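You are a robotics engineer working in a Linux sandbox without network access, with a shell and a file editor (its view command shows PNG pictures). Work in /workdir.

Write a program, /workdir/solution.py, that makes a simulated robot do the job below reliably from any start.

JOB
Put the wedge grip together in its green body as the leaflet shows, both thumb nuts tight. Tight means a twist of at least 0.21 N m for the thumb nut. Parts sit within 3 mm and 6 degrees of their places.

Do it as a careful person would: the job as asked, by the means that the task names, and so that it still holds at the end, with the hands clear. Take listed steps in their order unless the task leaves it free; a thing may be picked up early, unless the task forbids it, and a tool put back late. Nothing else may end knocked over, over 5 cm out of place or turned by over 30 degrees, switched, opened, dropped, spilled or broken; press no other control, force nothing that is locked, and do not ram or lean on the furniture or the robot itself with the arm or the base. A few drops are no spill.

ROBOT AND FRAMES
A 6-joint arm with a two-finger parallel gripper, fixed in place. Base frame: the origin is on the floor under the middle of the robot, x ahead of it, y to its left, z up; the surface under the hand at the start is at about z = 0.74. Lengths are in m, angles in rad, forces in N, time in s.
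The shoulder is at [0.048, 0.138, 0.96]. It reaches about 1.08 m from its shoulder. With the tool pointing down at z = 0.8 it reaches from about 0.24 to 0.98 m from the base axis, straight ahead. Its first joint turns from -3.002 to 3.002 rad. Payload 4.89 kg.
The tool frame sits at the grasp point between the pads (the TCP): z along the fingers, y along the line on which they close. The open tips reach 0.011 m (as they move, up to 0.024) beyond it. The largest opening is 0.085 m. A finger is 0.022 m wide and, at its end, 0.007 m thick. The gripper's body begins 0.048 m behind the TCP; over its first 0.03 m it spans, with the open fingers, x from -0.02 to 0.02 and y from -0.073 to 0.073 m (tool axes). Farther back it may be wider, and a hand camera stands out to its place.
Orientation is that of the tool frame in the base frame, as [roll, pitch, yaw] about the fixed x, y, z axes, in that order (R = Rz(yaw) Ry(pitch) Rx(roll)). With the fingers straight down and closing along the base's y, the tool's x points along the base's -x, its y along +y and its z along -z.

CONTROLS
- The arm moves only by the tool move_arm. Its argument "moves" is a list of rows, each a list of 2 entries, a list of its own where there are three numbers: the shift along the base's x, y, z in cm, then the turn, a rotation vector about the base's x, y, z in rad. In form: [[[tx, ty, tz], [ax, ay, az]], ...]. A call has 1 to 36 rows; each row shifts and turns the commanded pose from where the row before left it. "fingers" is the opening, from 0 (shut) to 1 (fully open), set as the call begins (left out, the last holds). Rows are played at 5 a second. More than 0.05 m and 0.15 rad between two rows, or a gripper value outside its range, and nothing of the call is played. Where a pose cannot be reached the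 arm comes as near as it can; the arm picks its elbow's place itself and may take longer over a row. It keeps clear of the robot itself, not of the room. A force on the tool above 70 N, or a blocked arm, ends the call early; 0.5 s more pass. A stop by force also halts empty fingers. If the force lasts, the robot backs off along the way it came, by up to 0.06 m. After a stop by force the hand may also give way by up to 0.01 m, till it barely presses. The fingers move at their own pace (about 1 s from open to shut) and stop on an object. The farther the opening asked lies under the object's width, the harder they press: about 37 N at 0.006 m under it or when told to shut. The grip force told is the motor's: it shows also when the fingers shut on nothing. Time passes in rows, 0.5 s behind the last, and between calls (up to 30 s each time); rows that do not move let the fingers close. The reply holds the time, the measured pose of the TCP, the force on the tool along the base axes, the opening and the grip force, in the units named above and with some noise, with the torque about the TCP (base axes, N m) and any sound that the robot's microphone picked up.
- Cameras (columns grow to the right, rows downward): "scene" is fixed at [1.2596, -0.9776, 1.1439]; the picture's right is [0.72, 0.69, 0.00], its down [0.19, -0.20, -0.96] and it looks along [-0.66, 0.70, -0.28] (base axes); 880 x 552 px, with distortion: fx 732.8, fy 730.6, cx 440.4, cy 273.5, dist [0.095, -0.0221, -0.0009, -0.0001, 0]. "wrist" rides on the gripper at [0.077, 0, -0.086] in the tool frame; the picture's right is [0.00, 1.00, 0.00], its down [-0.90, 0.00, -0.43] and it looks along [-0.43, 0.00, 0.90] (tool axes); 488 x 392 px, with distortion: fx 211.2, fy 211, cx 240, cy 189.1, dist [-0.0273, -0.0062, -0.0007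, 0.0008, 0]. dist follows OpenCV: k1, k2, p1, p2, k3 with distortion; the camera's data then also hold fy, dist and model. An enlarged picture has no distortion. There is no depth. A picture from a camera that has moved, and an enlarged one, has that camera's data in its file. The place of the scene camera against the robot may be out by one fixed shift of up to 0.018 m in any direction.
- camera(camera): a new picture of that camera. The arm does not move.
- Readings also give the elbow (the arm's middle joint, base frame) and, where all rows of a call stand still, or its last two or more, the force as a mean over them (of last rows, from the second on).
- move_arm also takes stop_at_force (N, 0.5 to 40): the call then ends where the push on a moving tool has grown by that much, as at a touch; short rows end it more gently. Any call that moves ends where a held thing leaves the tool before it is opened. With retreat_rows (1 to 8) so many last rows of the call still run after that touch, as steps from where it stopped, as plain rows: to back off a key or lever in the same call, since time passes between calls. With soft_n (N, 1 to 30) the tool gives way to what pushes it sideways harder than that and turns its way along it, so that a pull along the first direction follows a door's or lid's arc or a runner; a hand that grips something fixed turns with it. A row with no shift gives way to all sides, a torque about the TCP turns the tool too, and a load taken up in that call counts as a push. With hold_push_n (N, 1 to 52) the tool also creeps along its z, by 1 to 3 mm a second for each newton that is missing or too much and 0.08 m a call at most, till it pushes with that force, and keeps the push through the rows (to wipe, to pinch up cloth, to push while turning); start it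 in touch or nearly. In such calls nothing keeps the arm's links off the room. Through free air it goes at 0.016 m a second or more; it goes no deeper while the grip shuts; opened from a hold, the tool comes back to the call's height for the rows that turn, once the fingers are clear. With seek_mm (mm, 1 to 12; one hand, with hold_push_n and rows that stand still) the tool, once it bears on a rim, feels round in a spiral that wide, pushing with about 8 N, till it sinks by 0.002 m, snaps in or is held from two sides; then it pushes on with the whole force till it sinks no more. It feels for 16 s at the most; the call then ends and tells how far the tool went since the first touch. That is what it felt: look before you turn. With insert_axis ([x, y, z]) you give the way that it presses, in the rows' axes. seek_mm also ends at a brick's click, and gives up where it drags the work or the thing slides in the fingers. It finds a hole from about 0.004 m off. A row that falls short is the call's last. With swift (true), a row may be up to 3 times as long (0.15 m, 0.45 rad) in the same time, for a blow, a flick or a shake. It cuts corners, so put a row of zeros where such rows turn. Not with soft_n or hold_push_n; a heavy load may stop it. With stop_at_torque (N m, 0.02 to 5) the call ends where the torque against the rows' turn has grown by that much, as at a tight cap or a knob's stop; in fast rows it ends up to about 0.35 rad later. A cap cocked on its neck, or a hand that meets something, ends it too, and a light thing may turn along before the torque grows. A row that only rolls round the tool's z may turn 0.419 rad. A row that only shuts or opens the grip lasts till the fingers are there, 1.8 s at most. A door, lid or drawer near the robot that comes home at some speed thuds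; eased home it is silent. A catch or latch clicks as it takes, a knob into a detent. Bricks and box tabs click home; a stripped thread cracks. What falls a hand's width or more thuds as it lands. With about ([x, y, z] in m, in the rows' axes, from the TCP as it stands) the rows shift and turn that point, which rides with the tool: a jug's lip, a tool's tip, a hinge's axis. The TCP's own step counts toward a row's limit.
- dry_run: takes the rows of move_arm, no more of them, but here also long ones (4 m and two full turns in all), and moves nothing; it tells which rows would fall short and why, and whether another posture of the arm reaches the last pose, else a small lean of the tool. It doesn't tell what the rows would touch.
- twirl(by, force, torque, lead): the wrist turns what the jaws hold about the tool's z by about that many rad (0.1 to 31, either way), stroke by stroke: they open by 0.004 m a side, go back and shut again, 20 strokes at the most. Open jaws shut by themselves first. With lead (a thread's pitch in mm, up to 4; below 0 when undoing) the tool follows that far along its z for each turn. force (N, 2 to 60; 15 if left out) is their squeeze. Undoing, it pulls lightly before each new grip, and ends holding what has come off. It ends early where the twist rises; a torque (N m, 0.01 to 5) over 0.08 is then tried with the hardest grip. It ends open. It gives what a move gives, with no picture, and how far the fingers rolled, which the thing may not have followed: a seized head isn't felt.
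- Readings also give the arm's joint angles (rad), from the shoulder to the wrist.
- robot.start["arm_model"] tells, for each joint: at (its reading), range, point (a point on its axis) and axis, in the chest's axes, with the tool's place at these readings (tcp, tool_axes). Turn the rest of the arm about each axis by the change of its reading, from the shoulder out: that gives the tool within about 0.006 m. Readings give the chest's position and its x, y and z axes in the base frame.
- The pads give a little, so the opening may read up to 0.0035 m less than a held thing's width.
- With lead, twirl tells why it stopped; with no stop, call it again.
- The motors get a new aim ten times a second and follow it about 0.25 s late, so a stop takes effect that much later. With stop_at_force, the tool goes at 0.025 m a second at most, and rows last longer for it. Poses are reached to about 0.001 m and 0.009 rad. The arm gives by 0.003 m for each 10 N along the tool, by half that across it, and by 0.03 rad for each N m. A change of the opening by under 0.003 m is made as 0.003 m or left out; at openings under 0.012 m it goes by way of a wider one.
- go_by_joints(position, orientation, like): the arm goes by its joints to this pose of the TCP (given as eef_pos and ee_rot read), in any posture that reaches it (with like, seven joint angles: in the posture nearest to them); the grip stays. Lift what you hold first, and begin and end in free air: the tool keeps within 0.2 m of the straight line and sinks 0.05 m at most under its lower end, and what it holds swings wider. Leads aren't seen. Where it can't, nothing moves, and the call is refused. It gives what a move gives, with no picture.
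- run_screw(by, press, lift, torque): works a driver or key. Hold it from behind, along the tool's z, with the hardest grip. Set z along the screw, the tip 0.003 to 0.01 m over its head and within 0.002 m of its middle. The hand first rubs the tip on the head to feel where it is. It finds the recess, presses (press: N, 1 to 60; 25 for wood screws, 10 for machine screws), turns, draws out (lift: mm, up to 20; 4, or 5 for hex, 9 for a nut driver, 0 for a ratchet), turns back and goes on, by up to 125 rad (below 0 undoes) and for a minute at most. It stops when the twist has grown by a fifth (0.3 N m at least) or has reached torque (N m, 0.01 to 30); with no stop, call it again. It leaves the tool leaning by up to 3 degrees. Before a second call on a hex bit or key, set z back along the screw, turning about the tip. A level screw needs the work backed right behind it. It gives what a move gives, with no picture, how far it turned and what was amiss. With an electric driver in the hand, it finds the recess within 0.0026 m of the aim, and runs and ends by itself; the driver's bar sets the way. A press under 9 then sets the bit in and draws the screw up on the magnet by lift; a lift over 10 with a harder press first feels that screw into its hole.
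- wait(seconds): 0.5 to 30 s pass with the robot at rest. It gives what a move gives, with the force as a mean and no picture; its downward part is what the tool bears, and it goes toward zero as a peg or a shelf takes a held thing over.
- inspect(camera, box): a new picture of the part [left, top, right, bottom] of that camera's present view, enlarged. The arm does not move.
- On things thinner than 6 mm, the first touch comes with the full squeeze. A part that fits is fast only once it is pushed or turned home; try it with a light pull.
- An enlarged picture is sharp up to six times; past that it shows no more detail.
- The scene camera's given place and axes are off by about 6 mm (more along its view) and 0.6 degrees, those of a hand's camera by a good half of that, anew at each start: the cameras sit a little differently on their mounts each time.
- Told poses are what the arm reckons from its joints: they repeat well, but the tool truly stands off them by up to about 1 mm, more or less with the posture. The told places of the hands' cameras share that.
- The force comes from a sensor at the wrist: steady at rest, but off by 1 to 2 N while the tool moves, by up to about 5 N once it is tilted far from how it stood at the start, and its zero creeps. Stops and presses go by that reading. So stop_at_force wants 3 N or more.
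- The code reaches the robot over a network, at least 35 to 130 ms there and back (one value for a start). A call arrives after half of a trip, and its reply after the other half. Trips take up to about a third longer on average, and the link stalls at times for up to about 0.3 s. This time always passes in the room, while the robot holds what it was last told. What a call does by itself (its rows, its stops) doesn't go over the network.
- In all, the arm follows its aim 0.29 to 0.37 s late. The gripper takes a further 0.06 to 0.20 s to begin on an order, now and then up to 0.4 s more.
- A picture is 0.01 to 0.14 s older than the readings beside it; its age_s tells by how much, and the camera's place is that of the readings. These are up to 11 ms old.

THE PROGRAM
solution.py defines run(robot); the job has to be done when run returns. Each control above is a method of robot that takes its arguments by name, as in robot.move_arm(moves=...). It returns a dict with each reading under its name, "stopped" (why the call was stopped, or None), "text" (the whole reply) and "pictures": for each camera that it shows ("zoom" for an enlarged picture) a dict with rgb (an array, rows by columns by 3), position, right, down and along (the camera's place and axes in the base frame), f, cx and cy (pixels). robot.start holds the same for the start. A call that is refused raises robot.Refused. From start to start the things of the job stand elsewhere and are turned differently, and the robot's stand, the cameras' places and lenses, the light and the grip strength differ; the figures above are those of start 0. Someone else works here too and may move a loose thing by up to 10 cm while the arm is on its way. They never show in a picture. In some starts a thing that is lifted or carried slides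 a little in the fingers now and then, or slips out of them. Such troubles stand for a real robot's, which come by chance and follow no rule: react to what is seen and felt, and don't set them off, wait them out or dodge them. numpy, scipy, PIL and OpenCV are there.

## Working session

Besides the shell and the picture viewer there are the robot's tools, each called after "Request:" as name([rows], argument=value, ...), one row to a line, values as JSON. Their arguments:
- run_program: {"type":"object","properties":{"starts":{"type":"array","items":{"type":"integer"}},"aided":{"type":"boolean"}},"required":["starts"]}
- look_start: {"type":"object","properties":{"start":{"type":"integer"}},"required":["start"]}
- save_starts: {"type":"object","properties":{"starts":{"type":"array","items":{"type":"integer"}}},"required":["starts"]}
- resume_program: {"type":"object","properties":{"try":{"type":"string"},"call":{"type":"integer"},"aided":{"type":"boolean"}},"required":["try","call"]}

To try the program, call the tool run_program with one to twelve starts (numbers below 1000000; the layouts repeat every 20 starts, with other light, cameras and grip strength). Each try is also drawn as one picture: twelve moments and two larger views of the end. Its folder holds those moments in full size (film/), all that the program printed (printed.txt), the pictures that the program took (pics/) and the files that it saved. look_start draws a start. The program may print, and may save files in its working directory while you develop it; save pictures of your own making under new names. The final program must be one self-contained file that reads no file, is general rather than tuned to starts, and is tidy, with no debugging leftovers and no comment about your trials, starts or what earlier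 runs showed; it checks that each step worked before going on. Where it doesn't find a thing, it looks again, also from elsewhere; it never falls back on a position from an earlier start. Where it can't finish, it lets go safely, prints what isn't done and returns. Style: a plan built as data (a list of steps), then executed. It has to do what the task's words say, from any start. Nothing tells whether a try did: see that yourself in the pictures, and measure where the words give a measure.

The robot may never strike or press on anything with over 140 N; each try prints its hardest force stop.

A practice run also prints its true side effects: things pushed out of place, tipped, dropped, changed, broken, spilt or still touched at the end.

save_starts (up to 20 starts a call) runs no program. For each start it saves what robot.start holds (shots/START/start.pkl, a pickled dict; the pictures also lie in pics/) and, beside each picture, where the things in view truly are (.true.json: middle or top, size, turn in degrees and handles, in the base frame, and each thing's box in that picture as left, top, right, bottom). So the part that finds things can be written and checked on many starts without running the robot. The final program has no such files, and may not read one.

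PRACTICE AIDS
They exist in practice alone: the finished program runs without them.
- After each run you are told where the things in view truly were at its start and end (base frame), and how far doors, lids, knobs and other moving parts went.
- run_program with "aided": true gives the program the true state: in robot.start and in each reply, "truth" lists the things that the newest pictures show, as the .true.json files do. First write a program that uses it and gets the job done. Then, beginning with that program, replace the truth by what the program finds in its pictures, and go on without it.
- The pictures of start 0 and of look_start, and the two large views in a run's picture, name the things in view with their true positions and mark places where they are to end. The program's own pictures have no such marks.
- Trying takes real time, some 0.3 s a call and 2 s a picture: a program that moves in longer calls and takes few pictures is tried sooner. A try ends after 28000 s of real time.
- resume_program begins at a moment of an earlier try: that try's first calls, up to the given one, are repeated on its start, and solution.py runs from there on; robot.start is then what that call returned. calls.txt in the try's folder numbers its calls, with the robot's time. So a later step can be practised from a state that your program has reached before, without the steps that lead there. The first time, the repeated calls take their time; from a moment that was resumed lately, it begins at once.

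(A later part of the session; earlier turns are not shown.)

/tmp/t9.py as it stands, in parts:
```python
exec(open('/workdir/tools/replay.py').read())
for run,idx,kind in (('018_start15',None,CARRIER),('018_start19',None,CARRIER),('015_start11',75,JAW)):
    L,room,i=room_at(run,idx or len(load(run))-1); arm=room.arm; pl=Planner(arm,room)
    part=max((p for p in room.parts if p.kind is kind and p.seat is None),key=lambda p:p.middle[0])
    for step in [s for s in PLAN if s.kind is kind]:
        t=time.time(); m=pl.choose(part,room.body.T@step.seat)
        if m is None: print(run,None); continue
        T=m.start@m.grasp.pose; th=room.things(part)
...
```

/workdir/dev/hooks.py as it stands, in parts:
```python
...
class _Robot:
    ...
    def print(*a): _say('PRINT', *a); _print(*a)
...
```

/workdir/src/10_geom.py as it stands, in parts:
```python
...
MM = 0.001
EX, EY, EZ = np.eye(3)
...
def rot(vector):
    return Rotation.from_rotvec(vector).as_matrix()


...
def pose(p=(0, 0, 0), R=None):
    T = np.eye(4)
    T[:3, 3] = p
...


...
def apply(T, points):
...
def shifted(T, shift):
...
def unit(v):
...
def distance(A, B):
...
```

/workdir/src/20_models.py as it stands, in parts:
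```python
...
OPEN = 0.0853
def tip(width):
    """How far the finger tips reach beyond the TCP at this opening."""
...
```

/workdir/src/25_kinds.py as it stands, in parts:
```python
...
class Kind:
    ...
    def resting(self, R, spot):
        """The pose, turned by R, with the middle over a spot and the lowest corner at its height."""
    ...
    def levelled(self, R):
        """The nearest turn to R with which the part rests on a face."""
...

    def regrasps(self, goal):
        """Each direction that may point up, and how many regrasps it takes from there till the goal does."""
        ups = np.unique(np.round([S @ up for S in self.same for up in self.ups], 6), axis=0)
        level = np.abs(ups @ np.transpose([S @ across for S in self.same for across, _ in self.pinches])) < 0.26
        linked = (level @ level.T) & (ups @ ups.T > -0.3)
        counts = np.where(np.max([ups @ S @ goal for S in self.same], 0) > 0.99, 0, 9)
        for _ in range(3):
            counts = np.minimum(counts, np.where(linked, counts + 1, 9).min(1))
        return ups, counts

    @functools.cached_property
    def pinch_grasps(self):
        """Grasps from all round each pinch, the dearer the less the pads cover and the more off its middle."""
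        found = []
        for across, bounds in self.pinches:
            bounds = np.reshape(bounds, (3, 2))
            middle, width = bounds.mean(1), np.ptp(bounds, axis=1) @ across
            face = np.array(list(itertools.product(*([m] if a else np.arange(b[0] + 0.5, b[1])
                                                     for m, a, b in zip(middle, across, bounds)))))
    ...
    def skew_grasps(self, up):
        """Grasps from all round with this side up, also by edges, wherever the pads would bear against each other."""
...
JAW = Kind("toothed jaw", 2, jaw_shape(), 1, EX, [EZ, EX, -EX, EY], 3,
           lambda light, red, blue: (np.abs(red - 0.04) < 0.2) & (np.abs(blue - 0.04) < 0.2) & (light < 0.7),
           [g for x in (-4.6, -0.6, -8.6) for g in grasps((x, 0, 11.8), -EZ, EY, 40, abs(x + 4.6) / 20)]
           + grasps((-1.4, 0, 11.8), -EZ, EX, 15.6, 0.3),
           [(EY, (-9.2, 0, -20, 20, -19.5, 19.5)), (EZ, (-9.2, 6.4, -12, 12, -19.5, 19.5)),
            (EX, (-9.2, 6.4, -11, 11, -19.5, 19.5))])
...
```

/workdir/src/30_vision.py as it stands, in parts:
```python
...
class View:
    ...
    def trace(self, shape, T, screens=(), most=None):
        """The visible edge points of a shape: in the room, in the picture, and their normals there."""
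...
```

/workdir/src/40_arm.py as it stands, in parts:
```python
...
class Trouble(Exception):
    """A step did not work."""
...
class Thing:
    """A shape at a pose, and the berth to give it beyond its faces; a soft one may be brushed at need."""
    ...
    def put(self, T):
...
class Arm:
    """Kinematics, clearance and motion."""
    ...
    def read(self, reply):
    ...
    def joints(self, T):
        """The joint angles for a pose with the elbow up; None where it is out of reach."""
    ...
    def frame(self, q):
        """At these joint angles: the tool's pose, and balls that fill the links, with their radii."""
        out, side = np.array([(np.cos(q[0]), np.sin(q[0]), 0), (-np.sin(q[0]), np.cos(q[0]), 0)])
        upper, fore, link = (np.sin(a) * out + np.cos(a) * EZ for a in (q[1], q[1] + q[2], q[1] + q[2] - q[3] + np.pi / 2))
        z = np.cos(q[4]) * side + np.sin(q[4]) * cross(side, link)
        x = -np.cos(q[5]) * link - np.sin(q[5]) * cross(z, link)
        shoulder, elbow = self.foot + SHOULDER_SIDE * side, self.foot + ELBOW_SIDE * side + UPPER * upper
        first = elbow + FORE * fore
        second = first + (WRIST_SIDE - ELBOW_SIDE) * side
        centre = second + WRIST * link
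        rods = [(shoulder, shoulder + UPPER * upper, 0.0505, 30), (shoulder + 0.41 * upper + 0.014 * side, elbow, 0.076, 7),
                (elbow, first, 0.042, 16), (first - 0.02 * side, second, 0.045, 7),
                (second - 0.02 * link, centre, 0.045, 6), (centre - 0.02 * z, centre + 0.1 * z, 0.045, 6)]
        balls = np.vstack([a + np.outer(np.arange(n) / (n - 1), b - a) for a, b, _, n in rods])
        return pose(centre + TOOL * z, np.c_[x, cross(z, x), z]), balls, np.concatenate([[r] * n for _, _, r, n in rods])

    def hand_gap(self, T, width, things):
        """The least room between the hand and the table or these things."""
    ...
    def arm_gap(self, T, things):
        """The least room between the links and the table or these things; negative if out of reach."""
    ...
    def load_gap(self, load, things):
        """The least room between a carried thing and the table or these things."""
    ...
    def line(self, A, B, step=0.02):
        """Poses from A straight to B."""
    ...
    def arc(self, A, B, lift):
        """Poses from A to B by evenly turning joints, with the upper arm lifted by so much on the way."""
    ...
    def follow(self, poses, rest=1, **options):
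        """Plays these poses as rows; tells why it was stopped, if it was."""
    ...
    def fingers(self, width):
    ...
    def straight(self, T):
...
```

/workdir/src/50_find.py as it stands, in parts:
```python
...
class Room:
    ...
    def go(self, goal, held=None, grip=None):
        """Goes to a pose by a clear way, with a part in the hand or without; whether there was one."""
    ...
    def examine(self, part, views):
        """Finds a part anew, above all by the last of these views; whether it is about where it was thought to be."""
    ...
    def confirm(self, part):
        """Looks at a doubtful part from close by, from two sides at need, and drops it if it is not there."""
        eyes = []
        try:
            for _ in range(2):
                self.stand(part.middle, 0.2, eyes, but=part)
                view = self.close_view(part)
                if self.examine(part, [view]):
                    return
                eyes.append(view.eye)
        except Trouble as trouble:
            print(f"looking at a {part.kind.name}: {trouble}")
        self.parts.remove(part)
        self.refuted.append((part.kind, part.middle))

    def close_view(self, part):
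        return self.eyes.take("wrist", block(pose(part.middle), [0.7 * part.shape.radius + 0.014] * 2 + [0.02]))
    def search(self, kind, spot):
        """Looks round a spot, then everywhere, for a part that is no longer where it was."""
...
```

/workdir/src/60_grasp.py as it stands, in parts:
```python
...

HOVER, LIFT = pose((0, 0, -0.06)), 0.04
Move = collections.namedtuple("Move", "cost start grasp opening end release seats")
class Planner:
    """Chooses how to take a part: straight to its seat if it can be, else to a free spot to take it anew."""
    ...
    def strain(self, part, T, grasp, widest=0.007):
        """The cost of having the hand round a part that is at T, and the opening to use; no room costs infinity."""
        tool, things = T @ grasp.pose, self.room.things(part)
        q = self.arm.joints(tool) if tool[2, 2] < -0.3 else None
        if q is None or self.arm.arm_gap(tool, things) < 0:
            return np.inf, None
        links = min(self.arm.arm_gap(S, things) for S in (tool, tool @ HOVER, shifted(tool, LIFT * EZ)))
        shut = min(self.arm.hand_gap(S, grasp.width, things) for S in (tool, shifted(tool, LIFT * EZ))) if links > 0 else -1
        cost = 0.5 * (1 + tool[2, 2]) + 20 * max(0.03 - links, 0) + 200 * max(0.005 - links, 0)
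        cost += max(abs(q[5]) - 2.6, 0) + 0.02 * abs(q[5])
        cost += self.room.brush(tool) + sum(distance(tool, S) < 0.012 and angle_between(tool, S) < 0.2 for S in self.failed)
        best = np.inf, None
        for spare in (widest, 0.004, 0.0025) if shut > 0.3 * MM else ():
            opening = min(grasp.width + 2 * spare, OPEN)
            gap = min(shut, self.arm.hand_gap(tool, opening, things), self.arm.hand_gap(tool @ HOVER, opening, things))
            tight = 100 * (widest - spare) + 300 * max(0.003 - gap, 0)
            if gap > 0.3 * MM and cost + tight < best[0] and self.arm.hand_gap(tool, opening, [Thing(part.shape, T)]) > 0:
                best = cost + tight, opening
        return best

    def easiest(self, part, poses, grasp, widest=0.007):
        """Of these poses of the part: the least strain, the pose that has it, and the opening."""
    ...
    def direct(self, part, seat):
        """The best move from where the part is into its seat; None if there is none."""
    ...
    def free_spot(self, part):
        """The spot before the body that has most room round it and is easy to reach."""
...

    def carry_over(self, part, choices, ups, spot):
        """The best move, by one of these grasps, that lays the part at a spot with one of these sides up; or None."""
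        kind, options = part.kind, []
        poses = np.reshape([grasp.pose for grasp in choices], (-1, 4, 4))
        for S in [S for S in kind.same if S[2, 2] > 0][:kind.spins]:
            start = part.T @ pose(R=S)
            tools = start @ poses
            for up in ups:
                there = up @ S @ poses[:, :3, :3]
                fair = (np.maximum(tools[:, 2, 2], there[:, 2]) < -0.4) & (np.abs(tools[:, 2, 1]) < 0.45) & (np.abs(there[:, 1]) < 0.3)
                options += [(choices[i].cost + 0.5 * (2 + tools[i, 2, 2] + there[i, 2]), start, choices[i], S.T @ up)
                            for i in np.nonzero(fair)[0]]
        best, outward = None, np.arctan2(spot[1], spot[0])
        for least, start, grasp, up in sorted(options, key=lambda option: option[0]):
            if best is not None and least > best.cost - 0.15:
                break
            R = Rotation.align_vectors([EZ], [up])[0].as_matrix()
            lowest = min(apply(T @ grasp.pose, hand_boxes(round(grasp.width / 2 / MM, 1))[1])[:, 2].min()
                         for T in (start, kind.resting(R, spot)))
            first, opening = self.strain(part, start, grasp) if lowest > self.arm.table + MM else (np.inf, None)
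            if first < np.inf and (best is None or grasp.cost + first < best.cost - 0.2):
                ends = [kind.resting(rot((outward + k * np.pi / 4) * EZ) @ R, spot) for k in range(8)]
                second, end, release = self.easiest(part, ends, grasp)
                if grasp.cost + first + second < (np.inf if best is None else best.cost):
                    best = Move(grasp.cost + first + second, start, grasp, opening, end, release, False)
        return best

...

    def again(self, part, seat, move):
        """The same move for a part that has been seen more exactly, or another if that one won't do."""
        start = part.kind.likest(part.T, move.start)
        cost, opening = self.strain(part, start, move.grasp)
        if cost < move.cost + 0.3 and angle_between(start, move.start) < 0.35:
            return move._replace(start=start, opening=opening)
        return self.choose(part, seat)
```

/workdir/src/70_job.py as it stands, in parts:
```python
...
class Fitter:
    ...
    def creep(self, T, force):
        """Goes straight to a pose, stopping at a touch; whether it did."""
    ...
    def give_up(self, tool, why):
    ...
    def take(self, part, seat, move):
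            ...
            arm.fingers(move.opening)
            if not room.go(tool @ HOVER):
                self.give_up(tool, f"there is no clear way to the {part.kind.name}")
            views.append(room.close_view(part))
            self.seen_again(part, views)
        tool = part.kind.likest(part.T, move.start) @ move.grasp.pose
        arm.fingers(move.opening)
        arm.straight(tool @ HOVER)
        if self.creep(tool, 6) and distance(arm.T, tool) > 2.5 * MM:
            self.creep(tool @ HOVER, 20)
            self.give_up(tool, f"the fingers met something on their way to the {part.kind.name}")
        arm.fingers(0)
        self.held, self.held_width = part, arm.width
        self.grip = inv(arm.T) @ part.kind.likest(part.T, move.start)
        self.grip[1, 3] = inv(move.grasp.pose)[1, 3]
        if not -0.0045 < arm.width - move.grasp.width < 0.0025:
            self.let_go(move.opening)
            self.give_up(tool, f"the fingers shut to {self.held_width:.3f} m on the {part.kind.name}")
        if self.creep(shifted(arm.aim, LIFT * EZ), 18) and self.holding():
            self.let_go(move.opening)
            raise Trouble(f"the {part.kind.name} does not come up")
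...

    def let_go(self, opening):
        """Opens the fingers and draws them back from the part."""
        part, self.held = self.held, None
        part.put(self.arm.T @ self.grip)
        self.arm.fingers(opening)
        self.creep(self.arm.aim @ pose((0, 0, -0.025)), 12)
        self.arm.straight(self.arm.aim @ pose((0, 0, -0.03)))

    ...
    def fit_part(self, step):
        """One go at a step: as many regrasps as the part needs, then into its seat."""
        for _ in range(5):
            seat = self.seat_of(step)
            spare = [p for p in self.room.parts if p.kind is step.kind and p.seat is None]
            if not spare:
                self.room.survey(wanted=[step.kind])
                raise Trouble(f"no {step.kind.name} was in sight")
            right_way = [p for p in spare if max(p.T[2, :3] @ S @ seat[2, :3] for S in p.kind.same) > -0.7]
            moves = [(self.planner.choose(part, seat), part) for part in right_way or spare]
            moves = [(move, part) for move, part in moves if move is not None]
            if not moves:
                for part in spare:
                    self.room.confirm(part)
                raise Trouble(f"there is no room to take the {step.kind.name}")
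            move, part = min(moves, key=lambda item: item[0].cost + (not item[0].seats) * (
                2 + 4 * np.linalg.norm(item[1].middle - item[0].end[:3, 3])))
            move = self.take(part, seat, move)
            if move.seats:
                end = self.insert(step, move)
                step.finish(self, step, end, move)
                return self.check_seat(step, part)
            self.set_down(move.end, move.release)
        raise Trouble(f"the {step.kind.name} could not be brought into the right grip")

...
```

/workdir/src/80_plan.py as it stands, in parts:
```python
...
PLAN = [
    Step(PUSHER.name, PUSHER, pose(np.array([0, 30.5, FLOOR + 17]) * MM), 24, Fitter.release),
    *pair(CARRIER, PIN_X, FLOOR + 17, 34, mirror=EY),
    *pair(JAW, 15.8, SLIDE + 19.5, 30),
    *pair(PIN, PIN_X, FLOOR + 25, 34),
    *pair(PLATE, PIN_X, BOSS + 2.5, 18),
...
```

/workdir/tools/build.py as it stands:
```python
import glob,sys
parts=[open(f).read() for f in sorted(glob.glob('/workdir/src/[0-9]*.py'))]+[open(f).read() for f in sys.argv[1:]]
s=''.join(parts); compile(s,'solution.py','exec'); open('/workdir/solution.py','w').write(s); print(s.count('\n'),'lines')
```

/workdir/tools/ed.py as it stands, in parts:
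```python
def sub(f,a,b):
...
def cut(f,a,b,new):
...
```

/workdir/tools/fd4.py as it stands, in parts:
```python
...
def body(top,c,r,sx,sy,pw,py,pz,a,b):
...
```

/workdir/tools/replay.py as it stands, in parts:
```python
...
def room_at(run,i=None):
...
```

```bash
cd /workdir; cat > dev/probe.py <<'E'


def run(robot):
    arm=Arm(robot)
    def J(): return np.delete(arm.reply['joint angles'],2)
    def P(q1,q2): return arm.frame(np.array([q1,q2,0.6,q2+0.6+1.2,1.57,0.0]))[0]
    def goq(T): return arm.follow(arm.arc(arm.aim,T,0)[::-2][::-1])
    arm.straight(shifted(arm.aim,0.15*EZ))
    def leaf():
        r=robot.camera(camera='scene'); return [(t['centre'],t['yaw']) for t in r.get('truth') or [] if 'leaf' in t['name']]
    print(leaf())
    for q1 in (0.185,0.03,0.1,0.14,0.25,0.32):
        goq(P(q1,0.9)); goq(P(q1,1.17)); lag=[]; n=0
        for q2 in np.arange(1.18,1.36,0.006):
            s=arm.follow([P(q1,q2)],rest=1); j=J()
            lag.append(round((q2-j[1])*1000))
            n+=lag[-1]>5
            if s or n>1: break
        arm.aim=arm.T; goq(P(q1,0.9))
        print('  ',q1,round(q2,3),j[:3].round(3).tolist(),lag,(s or '')[:60],leaf())
E
python tools/build.py dev/probe.py
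```

```text
1800 lines
```

Request:
run_program(starts=[11], aided=true)

```text
start 11: the program ran to its end; ended at 200 s after 152 calls; force stops 0; side effects: none; picture: runs/020_start11/film.png
truly, at the start (base frame, m): pusher block middle [0.792, 0.15, 0.765], turned 147.0 degrees; jaw carrier middle [0.889, 0.192, 0.765], turned -33.0 degrees; toothed jaw middle [1.009, 0.316, 0.748], turned 60.0 degrees; jaw carrier middle [0.74, 0.061, 0.757], turned 63.0 degrees; toothed jaw middle [0.725, 0.26, 0.748], turned -5.0 degrees; guide pin middle [0.428, 0.492, 0.773], turned 135.0 degrees; keeper plate middle [0.542, 0.62, 0.76], turned -45.0 degrees; guide pin middle [0.385, 0.534, 0.773], turned 135.0 degrees; keeper plate middle [0.49, 0.568, 0.76], turned 135.0 degrees; thumb nut middle [0.471, 0.663, 0.758], turned 65.0 degrees; thumb nut middle [0.392, 0.626, 0.758], turned 135.0 degrees; wedge grip leaflet middle [0.432, 0.265, 0.873], turned 131.0 degrees; blue t-shirt middle [0.251, 0.723, 0.79], its own corners (two of the hem, then the upper outer ends) [[0.289, 0.626, 0.746], [0.28, 0.659, 0.745], [0.347, 0.683, 0.774], [0.337, 0.675, 0.748]], the middle of its top edge [0.226, 0.777, 0.825], 12% lying open; pin board middle [0.449, 0.598, 0.754], turned 135.0 degrees; laundry tub middle [0.252, 0.73, 0.78], turned 135.0 degrees
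truly, at the end (base frame, m): pusher block middle [0.792, 0.15, 0.765], turned 147.0 degrees; jaw carrier middle [0.889, 0.192, 0.765], turned -33.0 degrees; toothed jaw middle [1.009, 0.316, 0.748], turned 60.0 degrees; jaw carrier middle [0.74, 0.061, 0.757], turned 63.0 degrees; toothed jaw middle [0.725, 0.26, 0.748], turned -5.0 degrees; guide pin middle [0.428, 0.492, 0.773], turned 135.0 degrees; keeper plate middle [0.542, 0.62, 0.76], turned -45.0 degrees; guide pin middle [0.385, 0.534, 0.773], turned 135.0 degrees; keeper plate middle [0.49, 0.568, 0.76], turned 135.0 degrees; thumb nut middle [0.471, 0.663, 0.758], turned 65.0 degrees; thumb nut middle [0.392, 0.626, 0.758], turned 135.0 degrees
[]
   0.185 1.282 [0.187, 1.262, 0.586] [2, 4, 0, 1, -2, 0, 1, 4, 1, 0, 1, 2, 2, 1, 2, 1, 2, 20] stopped in row 2: the arm was blocked (upper arm on somethin []
   0.03 1.288 [0.03, 1.26, 0.604] [2, -1, 2, -1, 1, 2, 0, 2, -2, -2, 1, 2, 4, 3, 4, 3, 4, 3, 28] stopped in row 2: the arm was blocked (upper arm on somethin []
   0.1 1.288 [0.099, 1.262, 0.6] [4, 1, 0, -1, 0, 4, 0, 2, -1, 4, 1, 2, 2, 1, 2, 3, 4, 1, 26] stopped in row 2: the arm was blocked (upper arm on somethin []
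   0.14 1.288 [0.14, 1.264, 0.59] [0, 3, 0, 1, 1, -1, 3, 2, -1, 2, 3, 0, 2, 3, 6, 1, 0, 1, 24] stopped in row 2: the arm was blocked (upper arm on somethin []
   0.25 1.324 [0.253, 1.3, 0.592] [2, -1, 0, 1, 0, 0, 1, 0, 1, 0, 1, 0, 2, 1, 0, -1, 2, 1, 0, 2, 3, 4, 5, 4, 24] stopped in row 2: the arm was blocked (upper arm on somethin []
   0.32 1.33 [0.321, 1.3, 0.611] [0, 1, 2, 2, 1, 2, 1, -3, -1, 4, 4, 0, 1, 1, 2, 5, 0, 1, -2, -1, -2, 4, 3, 2, 6, 30] stopped in row 2: the arm was blocked (upper arm on somethin []
```

```bash
cd /workdir; cat > dev/probe.py <<'E'


def run(robot):
    arm=Arm(robot)
    def J(): return np.delete(arm.reply['joint angles'],2)
    def goq(T): return arm.follow(arm.arc(arm.aim,T,0.1)[::-3][::-1])
    def jaw():
        r=robot.camera(camera='scene'); return max([(t['centre'],t['yaw'],t['tilt']) for t in r.get('truth') or [] if 'toothed' in t['name']])
    arm.straight(shifted(arm.aim,0.15*EZ)); arm.fingers(0)
    for force,back in ((4,0.008),(8,0.008),(3,0.0)):
        c=np.array(jaw()[0]); print(jaw())
        out=unit((c-arm.foot)*[1,1,0]); h=np.arctan2(out[1],out[0])-0.1
        R=rot(h*EZ)@rot((np.pi-0.6)*EY)
        p=c-back*out; p[2]=0.7565
        T=pose(p-R@[11*MM,0,tip(0)],R)
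        goq(shifted(T,0.08*EZ)); arm.straight(shifted(T,0.008*EZ))
        s=arm.follow(arm.line(arm.aim,shifted(T,-0.006*EZ),0.002),stop_at_force=force)
        print(' touch',s and s[:30],(arm.T[:3,3]-T[:3,3]).round(4),arm.force,J())
        way=rot(np.radians(147)*EZ)@EX
        for k in range(2):
            s=arm.follow(arm.line(arm.aim,shifted(arm.aim,0.012*way),0.003))
            print('  ',s,arm.force,jaw())
        arm.straight(shifted(arm.aim,0.08*EZ))
    print(jaw())
E
python tools/build.py dev/probe.py
```

```text
1804 lines
```

Request:
run_program(starts=[11], aided=true)

```text
start 11: the program ran to its end; ended at 47 s after 33 calls; force stops 0; side effects: none; picture: runs/021_start11/film.png
truly, at the start (base frame, m): pusher block middle [0.792, 0.15, 0.765], turned 147.0 degrees; jaw carrier middle [0.889, 0.192, 0.765], turned -33.0 degrees; toothed jaw middle [1.009, 0.316, 0.748], turned 60.0 degrees; jaw carrier middle [0.74, 0.061, 0.757], turned 63.0 degrees; toothed jaw middle [0.725, 0.26, 0.748], turned -5.0 degrees; guide pin middle [0.428, 0.492, 0.773], turned 135.0 degrees; keeper plate middle [0.542, 0.62, 0.76], turned -45.0 degrees; guide pin middle [0.385, 0.534, 0.773], turned 135.0 degrees; keeper plate middle [0.49, 0.568, 0.76], turned 135.0 degrees; thumb nut middle [0.471, 0.663, 0.758], turned 65.0 degrees; thumb nut middle [0.392, 0.626, 0.758], turned 135.0 degrees; wedge grip leaflet middle [0.432, 0.265, 0.873], turned 131.0 degrees; blue t-shirt middle [0.251, 0.723, 0.79], its own corners (two of the hem, then the upper outer ends) [[0.289, 0.626, 0.746], [0.28, 0.659, 0.745], [0.347, 0.683, 0.774], [0.337, 0.675, 0.748]], the middle of its top edge [0.226, 0.777, 0.825], 12% lying open;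 pin board middle [0.449, 0.598, 0.754], turned 135.0 degrees; laundry tub middle [0.252, 0.73, 0.78], turned 135.0 degrees
truly, at the end (base frame, m): pusher block middle [0.792, 0.15, 0.765], turned 147.0 degrees; jaw carrier middle [0.889, 0.192, 0.765], turned -33.0 degrees; toothed jaw middle [0.971, 0.34, 0.748], turned -34.0 degrees; jaw carrier middle [0.74, 0.061, 0.757], turned 63.0 degrees; toothed jaw middle [0.725, 0.26, 0.748], turned -5.0 degrees; keeper plate middle [0.542, 0.62, 0.76], turned -45.0 degrees; guide pin middle [0.385, 0.534, 0.773], turned 135.0 degrees; keeper plate middle [0.49, 0.568, 0.76], turned 135.0 degrees; thumb nut middle [0.471, 0.663, 0.758], turned 65.0 degrees; thumb nut middle [0.392, 0.626, 0.758], turned 135.0 degrees; jaw board middle [0.847, 0.234, 0.744], turned 147.0 degrees; yellow duster middle [1.048, 0.08, 0.756], its own corners [[1.031, 0.1, 0.74], [0.959, 0.08, 0.757], [1.05, -0.005, 0.711], [1.117, 0.121, 0.741]], 24% lying open; grip body middle [0.636, 0.424, 0.774], turned 135.0 degrees
([1.009, 0.316, 0.748], 60.0, 90)
 touch None [-0.      0.     -0.0016] [-0.5 -0.9  1. ] [ 0.18   1.258  0.756  2.618  1.548 -0.035]
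   None [ 2.6 -2.2  5.7] ([1.0, 0.322, 0.748], -22.0, 90)
   None [ 2.4 -2.3  5.9] ([0.99, 0.328, 0.748], -21.0, 90)
([0.99, 0.328, 0.748], 43.0, 90)
 touch None [-0.0005 -0.0001 -0.0014] [-1.3 -1.   6.9] [ 0.194  1.213  0.848  2.662  1.543 -0.038]
   None [ 2.1 -2.3  6.2] ([0.982, 0.333, 0.748], -23.0, 90)
   None [ 1.7 -3.3  6.3] ([0.972, 0.34, 0.748], -24.0, 90)
([0.971, 0.34, 0.748], -102.0, 90)
 touch stopped in row 7: the force on [-0.0008  0.0003 -0.0014] [-0.2 -0.5 -0.5] [ 0.213  1.197  0.881  2.676  1.543 -0.037]
   None [ 0.2 -0.5 -1.1] ([0.971, 0.34, 0.748], 156.0, 90)
   None [ 0.  -0.8 -1.4] ([0.971, 0.34, 0.748], -34.0, 90)
([0.971, 0.34, 0.748], -34.0, 90)
```

```bash
cd /workdir; export OMP_NUM_THREADS=1; cat > tools/drops.py <<'E'
import glob,re,sys,numpy as np
for f in sorted(sum([glob.glob(f'/workdir/runs/{a}*/trace.txt') for a in sys.argv[1:]],[])):
    L=open(f).read().split('\n'); body=None; step=''; t0=p0=None; n=0
    for i,l in enumerate(L):
        m=re.search(r'body \[([^\]]*)\]',l)
        if m: body=np.array(eval(m.group(1)))
        if l.startswith('STEP'): step=l[5:].split('#')[0]
        m=re.search(r' t ([\d.]+) \[([^\]]*)\].* w ([\d.]+)',l)
        if m:
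            t,p,w=float(m.group(1)),np.array(eval(m.group(2))),float(m.group(3))
            if "'fingers': 0.0}" in l: t0,p0=t,p; n+=1
            if 'left the tool' in l: print(f.split('/')[-2],step,'pick',n,f'after {t-t0:.1f}s',f'went {np.linalg.norm((p-p0)[:2]):.0f} up {p[2]-p0[2]:.0f} to body {np.linalg.norm((p-body)[:2]):.0f}', l.split()[2], re.search(r'row \d+',l).group(0))
        if l.startswith('PRINT') and 'left the tool' not in l and 'together' not in l and 'no room' not in l: print(f.split('/')[-2],'   ',l[6:120])
E
python tools/drops.py 012 013 014 015 018 019
```

```text
012_start0     pusher block: the fingers shut to 0.000 m on the pusher block
012_start0     pusher block: the pusher block was not where it had been seen
012_start0     pusher block: there is no clear way for the arm
012_start0     pusher block: there is no clear way for the armTraceback (most recent call last):
  File "/workdir/tools/drops.py", line 6, in <module>
    if m: body=np.array(eval(m.group(1)))
                        ~~~~^^^^^^^^^^^^
  File "<string>", line 1
    0.1s #86
      ^
SyntaxError: invalid decimal literal
```

```bash
cd /workdir; export OMP_NUM_THREADS=1; sed -i "s/r'body \\\\\[(\[^\\\\\]\]\*)\\\\\]'/r' body \\\\[([^\\\\]]*)\\\\]'/" tools/drops.py; grep -n "body" tools/drops.py | head -3; python tools/drops.py 014 015 018 019
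```

```text
3:    L=open(f).read().split('\n'); body=None; step=''; t0=p0=None; n=0
5:        m=re.search(r' body \[([^\]]*)\]',l)
6:        if m: body=np.array(eval(m.group(1)))
014_start1     pusher block: the fingers shut to 0.000 m on the pusher block
014_start1     pusher block: the pusher block was not where it had been seen
014_start1 left thumb nut  pick 12 after 6.1s went 219 up 88 to body 106 19 row 11
014_start1 left thumb nut  pick 13 after 5.1s went 51 up 48 to body 143 23 row 7
014_start1 left thumb nut  pick 15 after 5.3s went 2 up 56 to body 158 36 row 7
014_start1 left thumb nut  pick 16 after 6.4s went 14 up 27 to body 140 26 row 13
014_start2     pusher block: there is no clear way to the pusher block
014_start3     pusher block: the pusher block has shifted too far in the fingers
014_start3     right jaw carrier: there is no clear way to the jaw carrier
015_start11     right toothed jaw: the fingers met something on their way to the toothed jaw
015_start11     right toothed jaw: the fingers met something on their way to the toothed jaw
015_start11     left toothed jaw: the fingers met something on their way to the toothed jaw
015_start11     left toothed jaw: the fingers met something on their way to the toothed jaw
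015_start11     left toothed jaw: the fingers met something on their way to the toothed jaw
015_start11     left toothed jaw: the fingers met something on their way to the toothed jaw
015_start11     left toothed jaw: the fingers met something on their way to the toothed jaw
015_start11     left toothed jaw: the fingers met something on their way to the toothed jaw
015_start11     left toothed jaw: the fingers met something on their way to the toothed jaw
015_start11     left toothed jaw: the fingers met something on their way to the toothed jaw
015_start11     left toothed jaw: the fingers met something on their way to the toothed jaw
015_start11     left toothed jaw: the fingers met something on their way to the toothed jaw
015_start11     left toothed jaw: the fingers met something on their way to the toothed jaw
015_start11     left toothed jaw: the fingers met something on their way to the toothed jaw
015_start11     left toothed jaw: the fingers met something on their way to the toothed jaw
015_start11     left toothed jaw: the fingers met something on their way to the toothed jaw
015_start11     left toothed jaw: the fingers met something on their way to the toothed jaw
015_start11     left toothed jaw: the fingers met something on their way to the toothed jaw
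015_start11     not done: left toothed jaw, right guide pin, left guide pin, right keeper plate, left keeper plate, right thumb nu
015_start6     pusher block: the pusher block was not where it had been seen
015_start6     left jaw carrier: the jaw carrier has shifted too far in the fingers
015_start8 left toothed jaw  pick 9 after 2.7s went 0 up 39 to body 164 12 row 12
015_start8     left toothed jaw: the toothed jaw has left the fingers
015_start8     left thumb nut: the thumb nut was not where it had been seen
015_start9 left toothed jaw  pick 6 after 5.4s went 26 up 76 to body 115 24 row 7
018_start15     not done: right jaw carrier, left jaw carrier, right toothed jaw, left toothed jaw, right guide pin, left guide pi
018_start17     not done: left keeper plate, right thumb nut, left thumb nut
018_start19 pusher block  pick 2 after 5.2s went 66 up 79 to body 114 21 row 8
018_start19     not done: right jaw carrier, left jaw carrier, right toothed jaw, left toothed jaw, right guide pin, left guide pi
019_start11     right toothed jaw: the fingers shut to 0.000 m on the toothed jaw
019_start11     not done: right toothed jaw, left toothed jaw, right guide pin, left guide pin, right keeper plate, left keeper pl
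019_start15 right toothed jaw  pick 5 after 5.9s went 116 up 75 to body 284 31 row 10
019_start15 left toothed jaw  pick 7 after 5.2s went 34 up 51 to body 202 32 row 7
019_start15     right guide pin: the guide pin has shifted too far in the fingers
```

```bash
cd /workdir; export OMP_NUM_THREADS=1; cat > /tmp/e.py <<'E'
exec(open('/workdir/tools/ed.py').read())
sub('src/40_arm.py','elbow, 0.076, 7)','elbow, 0.081, 7)')
cut('src/60_grasp.py','''        if q is None or self.arm.arm_gap''','''        cost = 0.5''','''        if q is None or self.arm.arm_gap(tool, things) < BERTH:
            return np.inf, None
        links = min(self.arm.arm_gap(S, things) for S in (tool, tool @ HOVER, shifted(tool, LIFT * EZ)))
        shut = min(self.arm.hand_gap(S, grasp.width, things) for S in (tool, shifted(tool, LIFT * EZ))) if links > 0 else -1
''')
sub('src/60_grasp.py','HOVER, LIFT = pose((0, 0, -0.06)), 0.04','HOVER, LIFT, BERTH = pose((0, 0, -0.06)), 0.04, 2 * MM')
cut('src/60_grasp.py','''    def carry_over(''','''    def again''','''    def picks(self, kind, T, choices, ups):
        """The grasps that might take a part from T and lay it down with one of these sides up, the likeliest first."""
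        options, poses = [], np.reshape([grasp.pose for grasp in choices], (-1, 4, 4))
        for S in [S for S in kind.same if S[2, 2] > 0][:kind.spins]:
            start = T @ pose(R=S)
            tools = start @ poses
            for up in ups:
                there = up @ S @ poses[:, :3, :3]
                fair = ((np.maximum(tools[:, 2, 2], there[:, 2]) < -0.4)
                        & (np.abs(tools[:, 2, 1]) < 0.45) & (np.abs(there[:, 1]) < 0.3))
                laid = kind.resting(Rotation.align_vectors([EZ], [S.T @ up])[0].as_matrix(), self.arm.table * EZ)
                options += [(choices[i].cost + 0.5 * (2 + tools[i, 2, 2] + there[i, 2]), start, choices[i], laid)
                            for i in np.nonzero(fair)[0]]
        for least, start, grasp, laid in sorted(options, key=lambda option: option[0]):
            if min(self.arm.hand_gap(S @ grasp.pose, grasp.width, []) for S in (start, laid)) > 0.3 * MM:
                yield least, start, grasp, laid[:3, :3]

    def onward(self, part, T, seat):
        """The strain of taking a part anew from T, on its way to the seat."""
        kind = part.kind
        count, nearer, _ = kind.regrasps(T, seat)
        picks = ((start, grasp) for _, start, grasp, _ in self.picks(kind, T, kind.pinch_grasps, nearer)) if count \\
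            else ((T @ pose(R=S), grasp) for grasp in kind.holds for S in kind.same)
        strains = (self.strain(part, start, grasp)[0] for start, grasp in picks)
        return next((strain for strain in strains if strain < 1.5), 3)

    def carry_over(self, part, seat, choices, ups, spot):
        """The best move, by one of these grasps, that lays the part at a spot with one of these sides up; or None."""
        best, ends, outward = Move(np.inf, *[None] * 6), {}, np.arctan2(spot[1], spot[0])
        for least, start, grasp, R in self.picks(part.kind, part.T, choices, ups):
            if least > best.cost - 0.15:
                break
            first, opening = self.strain(part, start, grasp)
            if grasp.cost + first < best.cost - 0.2:
                if R.tobytes() not in ends:
                    poses = [part.kind.resting(rot((outward + k * np.pi / 4) * EZ) @ R, spot) for k in range(8)]
                    later = np.array([self.onward(part, T, seat) for T in poses])
                    ends[R.tobytes()] = list(zip(poses, later - later.min()))
                for end, later in ends[R.tobytes()]:
                    second, release = self.strain(part, end, grasp)
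                    if grasp.cost + first + second + later < best.cost:
                        best = Move(grasp.cost + first + second + later, start, grasp, opening, end, release, False)
        return best if best.cost < np.inf else None

    def choose(self, part, seat):
        """The next move for a part that is to end in this seat; None if it cannot be taken."""
        kind, move = part.kind, self.direct(part, seat)
        least = np.inf if move is None else move.cost
        if least < 2.5:
            return move
        _, nearer, up = kind.regrasps(part.T, seat)
        spot = self.free_spot(part)
        delay = 1.2 if np.linalg.norm(part.middle[:2] - spot[:2]) > 0.04 else 4
        for choices, ups, handicap in ((kind.pinch_grasps, nearer, 0.5), (kind.pinch_grasps, [up], delay), (None, [up], delay)):
            if least > handicap + 1:
                other = self.carry_over(part, seat, choices or kind.skew_grasps(tuple(up)), ups, spot)
                if other is not None and other.cost + handicap < least:
                    move, least = other, other.cost + handicap
        return move

    def drag(self, part):
        """Where to lay the shut finger tips on a part to draw it toward the free spot, and the shift; or None."""
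        arm, things = self.arm, self.room.things(part)
        heights = part.shape.corners @ part.kind.levelled(part.T[:3, :3])[2]
        top = apply(part.T, part.shape.corners[heights > heights.max() - 0.1 * MM])
        outward = np.arctan2(*(part.middle - arm.foot)[1::-1])
        tips, tools = np.array([(x, y, tip(0)) for x in (-0.011, 0.011) for y in (-0.003, 0.003)]), []
        for swing, tilt, roll in itertools.product((0, -0.25, 0.25, -0.5, 0.5), (0, 0.3, 0.5, 0.7), (0, 2.7, -2.7)):
            R = rot((outward + swing) * EZ) @ rot((np.pi - tilt) * EY) @ rot(roll * EZ)
            lowest = (tips @ R.T)[tips @ R[2] < (tips @ R[2]).min() + MM].mean(0)
            tools += [pose(top.mean(0) + 0.55 * (corner - top.mean(0)) - lowest, R) for corner in top[::len(top) // 8 + 1]]

        def room(tool):
            return min(arm.arm_gap(tool, things), 2 * arm.hand_gap(tool, 0, things), 0.02)

        tool = max(tools, key=room)
        way = unit((self.free_spot(part) - part.middle) * [1, 1, 0])
        for length, angle in itertools.product((0.05, 0.025), (0, 0.3, -0.3, 0.6, -0.6, 1, -1)):
            shifts = np.outer((0.25, 0.5, 0.75, 1), length * rot(angle * EZ) @ way)
            loads = [Thing(part.shape, shifted(part.T, shift + 3 * MM * EZ)) for shift in shifts]
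            if min(room(shifted(tool, shift)) for shift in (0, *shifts)) > BERTH \\
                    and min(arm.load_gap(load, things) for load in loads) > -MM:
                return tool, shifts[-1]
        return None

''')
cut('src/25_kinds.py','''    def regrasps(''','''    @functools.cached_property''','''    def regrasps(self, T, seat):
        """For a part at T: how many regrasps it takes till it stands as in its seat, the sides up that
        are one regrasp nearer to that, and the side that is up now."""
        ups = np.unique(np.round([S @ up for S in self.same for up in self.ups], 6), axis=0)
        level = np.abs(ups @ np.transpose([S @ across for S in self.same for across, _ in self.pinches])) < 0.26
        linked = (level @ level.T) & (ups @ ups.T > -0.3)
        counts = np.where(np.max([ups @ S @ seat[2, :3] for S in self.same], 0) > 0.99, 0, 9)
        for _ in range(3):
            counts = np.minimum(counts, np.where(linked, counts + 1, 9).min(1))
        now = np.argmax(ups @ T[2, :3])
        return counts[now], ups[counts == counts[now] - 1], ups[now]

''')
sub('src/70_job.py','''        if self.creep(tool, 6) and distance(arm.T, tool) > 2.5 * MM:
            self.creep(tool @ HOVER, 20)
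            self.give_up(tool, f"the fingers met something on their way to the {part.kind.name}")
''','''        self.creep(tool, 6)
        if distance(arm.T, tool) > 2.5 * MM:
            self.creep(tool @ HOVER, 20)
            self.give_up(tool, f"the fingers did not get round the {part.kind.name}")
''')
sub('src/70_job.py','''    def let_go(self, opening):''','''    def draw_out(self, part):
        """Draws a part that cannot be gripped where it lies a little way over the table."""
        arm, drag = self.arm, self.planner.drag(part)
        if drag is None:
            raise Trouble(f"there is no room to take the {part.kind.name}")
        tool, shift = drag
        arm.fingers(0)
        if not self.room.go(shifted(tool, 0.02 * EZ)):
            raise Trouble(f"there is no clear way to the {part.kind.name}")
        self.creep(shifted(tool, -5 * MM * EZ), 6)
        self.creep(shifted(arm.aim, shift - max(arm.aim[2, 3] - tool[2, 3] + 4 * MM, 0) * EZ), 15)
        arm.straight(shifted(arm.aim, LIFT * EZ))
        arm.fingers(OPEN)
        part.put(shifted(part.T, (arm.T[:3, 3] - tool[:3, 3]) * [1, 1, 0]))
        self.room.confirm(part)

    def let_go(self, opening):''')
sub('src/70_job.py','''                for part in spare:
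                    self.room.confirm(part)
                raise Trouble(f"there is no room to take the {step.kind.name}")
''','''                part = (right_way or spare)[np.random.randint(len(right_way or spare))]
                if self.room.confirm(part) and self.planner.choose(part, seat) is None:
                    self.draw_out(part)
                continue
''')
sub('src/50_find.py','''        """Looks at a doubtful part from close by, from two sides at need, and drops it if it is not there."""''','''        """Looks at a doubtful part from close by, from two sides at need; whether it is there, else it is forgotten."""''')
sub('src/50_find.py','''                if self.examine(part, [view]):
                    return
''','''                if self.examine(part, [view]):
                    return True
''')
sub('src/50_find.py','''        self.refuted.append((part.kind, part.middle))
''','''        self.refuted.append((part.kind, part.middle))
        return False
''')
E
python /tmp/e.py; cat >> /tmp/t9.py <<'E'
    t=time.time(); d=pl.drag(part); th=room.things(part)
    print('drag',time.time()-t, d and (d[0][:3,3],d[0][:3,2],d[1],arm.joints(d[0]),arm.arm_gap(d[0],th),arm.hand_gap(d[0],0,th)))
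L,room,i=room_at('019_start11',55); arm=room.arm; pl=Planner(arm,room); kind=JAW
part=min((p for p in room.parts if p.kind is kind and p.seat is None),key=lambda p:p.middle[0])
seat=room.body.T@PLAN[3].seat
for k in range(4):
    t=time.time(); m=pl.choose(part,seat); T=m.start@m.grasp.pose
    print(f'{time.time()-t:.1f}s cost {m.cost:.2f} {m.grasp.cost:.2f} w {m.grasp.width:.3f}',T[:3,3],T[:3,2],m.end[2,:3],(m.end@m.grasp.pose)[:3,2],m.seats)
    if m.seats: break
    part.put(m.end)
E
python /tmp/t9.py
```

```text
018_start15 2.8s cost 0.97 0.63 w 0.032 open 0.046 gap 0.0188 hand 0.0134 [0.1297 1.211  0.7362 2.3791 1.7655 0.3969] [0.9932 0.2099 0.7919] [ 0.4323 -0.1387 -0.891 ] [0. 0. 1.]
018_start15 1.3s cost 0.98 0.63 w 0.032 open 0.046 gap 0.0188 hand 0.0134 [0.1297 1.211  0.7362 2.3791 1.7655 0.3969] [0.9932 0.2099 0.7919] [ 0.4323 -0.1387 -0.891 ] [0. 0. 1.]
drag 0.30323362350463867 (array([0.9853, 0.2207, 0.8086]), array([ 0.4684,  0.1021, -0.8776]), array([-0.0328,  0.0377,  0.    ]), array([ 0.0754,  1.1246,  0.8951,  2.5156,  1.5042, -0.1224]), np.float64(0.02625564579993169), np.float64(0.03402465785098774))
018_start19 3.2s cost 1.71 0.81 w 0.032 open 0.046 gap 0.0041 hand 0.0151 [-0.7936  0.9738  1.2506  2.679   1.635   0.1316] [ 0.7465 -0.529   0.7875] [ 0.2616 -0.3574 -0.8966] [0. 0. 1.]
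018_start19 3.4s cost 1.68 0.81 w 0.032 open 0.046 gap 0.0041 hand 0.0151 [-0.7936  0.9738  1.2506  2.679   1.635   0.1316] [ 0.7465 -0.529   0.7875] [ 0.2616 -0.3574 -0.8966] [0. 0. 1.]
drag 0.3035917282104492 (array([ 0.7477, -0.5169,  0.8079]), array([ 0.3782, -0.2946, -0.8776]), array([0.0012, 0.05  , 0.    ]), array([-0.8228,  0.9195,  1.3258,  2.7398,  1.4938, -0.1417]), np.float64(0.010784023275309446), np.float64(0.03660514870688802))
015_start11 None
015_start11 None
drag 0.11905074119567871 (array([0.9871, 0.3111, 0.7816]), array([ 0.6426,  0.046 , -0.7648]), array([-0.0402,  0.0297,  0.    ]), array([ 0.2083,  1.2362,  0.8607,  2.7923,  1.6587, -2.5951]), np.float64(0.008726876603603467), np.float64(0.014361209779852113))
4.1s cost 0.73 0.71 w 0.039 [0.7141 0.2611 0.7669] [ 0.     -0.0001 -1.    ] [-1.  0.  0.] [-0.  0. -1.] False
1.2s cost 2.10 0.55 w 0.040 [0.6625 0.5729 0.7669] [ 0.7049 -0.0558 -0.7071] [0. 0. 1.] [-0.459   0.5379 -0.7071] False
0.4s cost 0.23 0.20 w 0.016 [0.6706 0.5723 0.7705] [ 0.  0. -1.] [0. 0. 1.] [ 0. -0. -1.] False
0.4s cost 0.26 0.20 w 0.016 [0.6706 0.5723 0.7705] [ 0. -0. -1.] [0. 0. 1.] [ 0. -0. -1.] False
```

```bash
cd /workdir; export OMP_NUM_THREADS=1; cat > /tmp/t12.py <<'E'
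exec(open('/workdir/tools/replay.py').read())
L,room,i=room_at('019_start11',55); arm=room.arm; pl=Planner(arm,room); kind=JAW
part=min((p for p in room.parts if p.kind is kind and p.seat is None),key=lambda p:p.middle[0])
seat=room.body.T@PLAN[3].seat
for p in room.parts: print(p.kind.name,p.middle,p.seat is not None,p.berth)
for g in JAW.holds: print(pl.easiest(part,[seat@pose(R=S) for S in JAW.same],g,.004)[0],[round(arm.hand_gap(seat@pose(R=S)@g.pose,g.width,room.things(part)),4) for S in JAW.same])
E
python /tmp/t12.py
```

```text
keeper plate [0.542  0.6202 0.7607] False 0.002
keeper plate [0.4898 0.5673 0.7603] False 0.002
thumb nut [0.4706 0.6633 0.7584] False 0.002
thumb nut [0.392  0.6258 0.7584] False 0.002
guide pin [0.3846 0.5338 0.7728] False 0.002
guide pin [0.4271 0.4914 0.7728] False 0.002
pusher block [0.6137 0.4019 0.7732] True 0.002
toothed jaw [1.0089 0.3159 0.7481] False 0.002
toothed jaw [0.7241 0.2604 0.7483] False 0.002
jaw carrier [0.6674 0.4064 0.7738] True 0.002
jaw carrier [0.6182 0.4556 0.7738] True 0.002
inf [np.float64(-0.0009), np.float64(-0.1399)]
inf [np.float64(-0.0009), np.float64(-0.1399)]
inf [np.float64(-0.001), np.float64(-0.1399)]
inf [np.float64(-0.001), np.float64(-0.1399)]
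inf [np.float64(-0.0009), np.float64(-0.1398)]
inf [np.float64(-0.0009), np.float64(-0.1398)]
inf [np.float64(-0.0009), np.float64(-0.1416)]
inf [np.float64(-0.0009), np.float64(-0.1416)]
```

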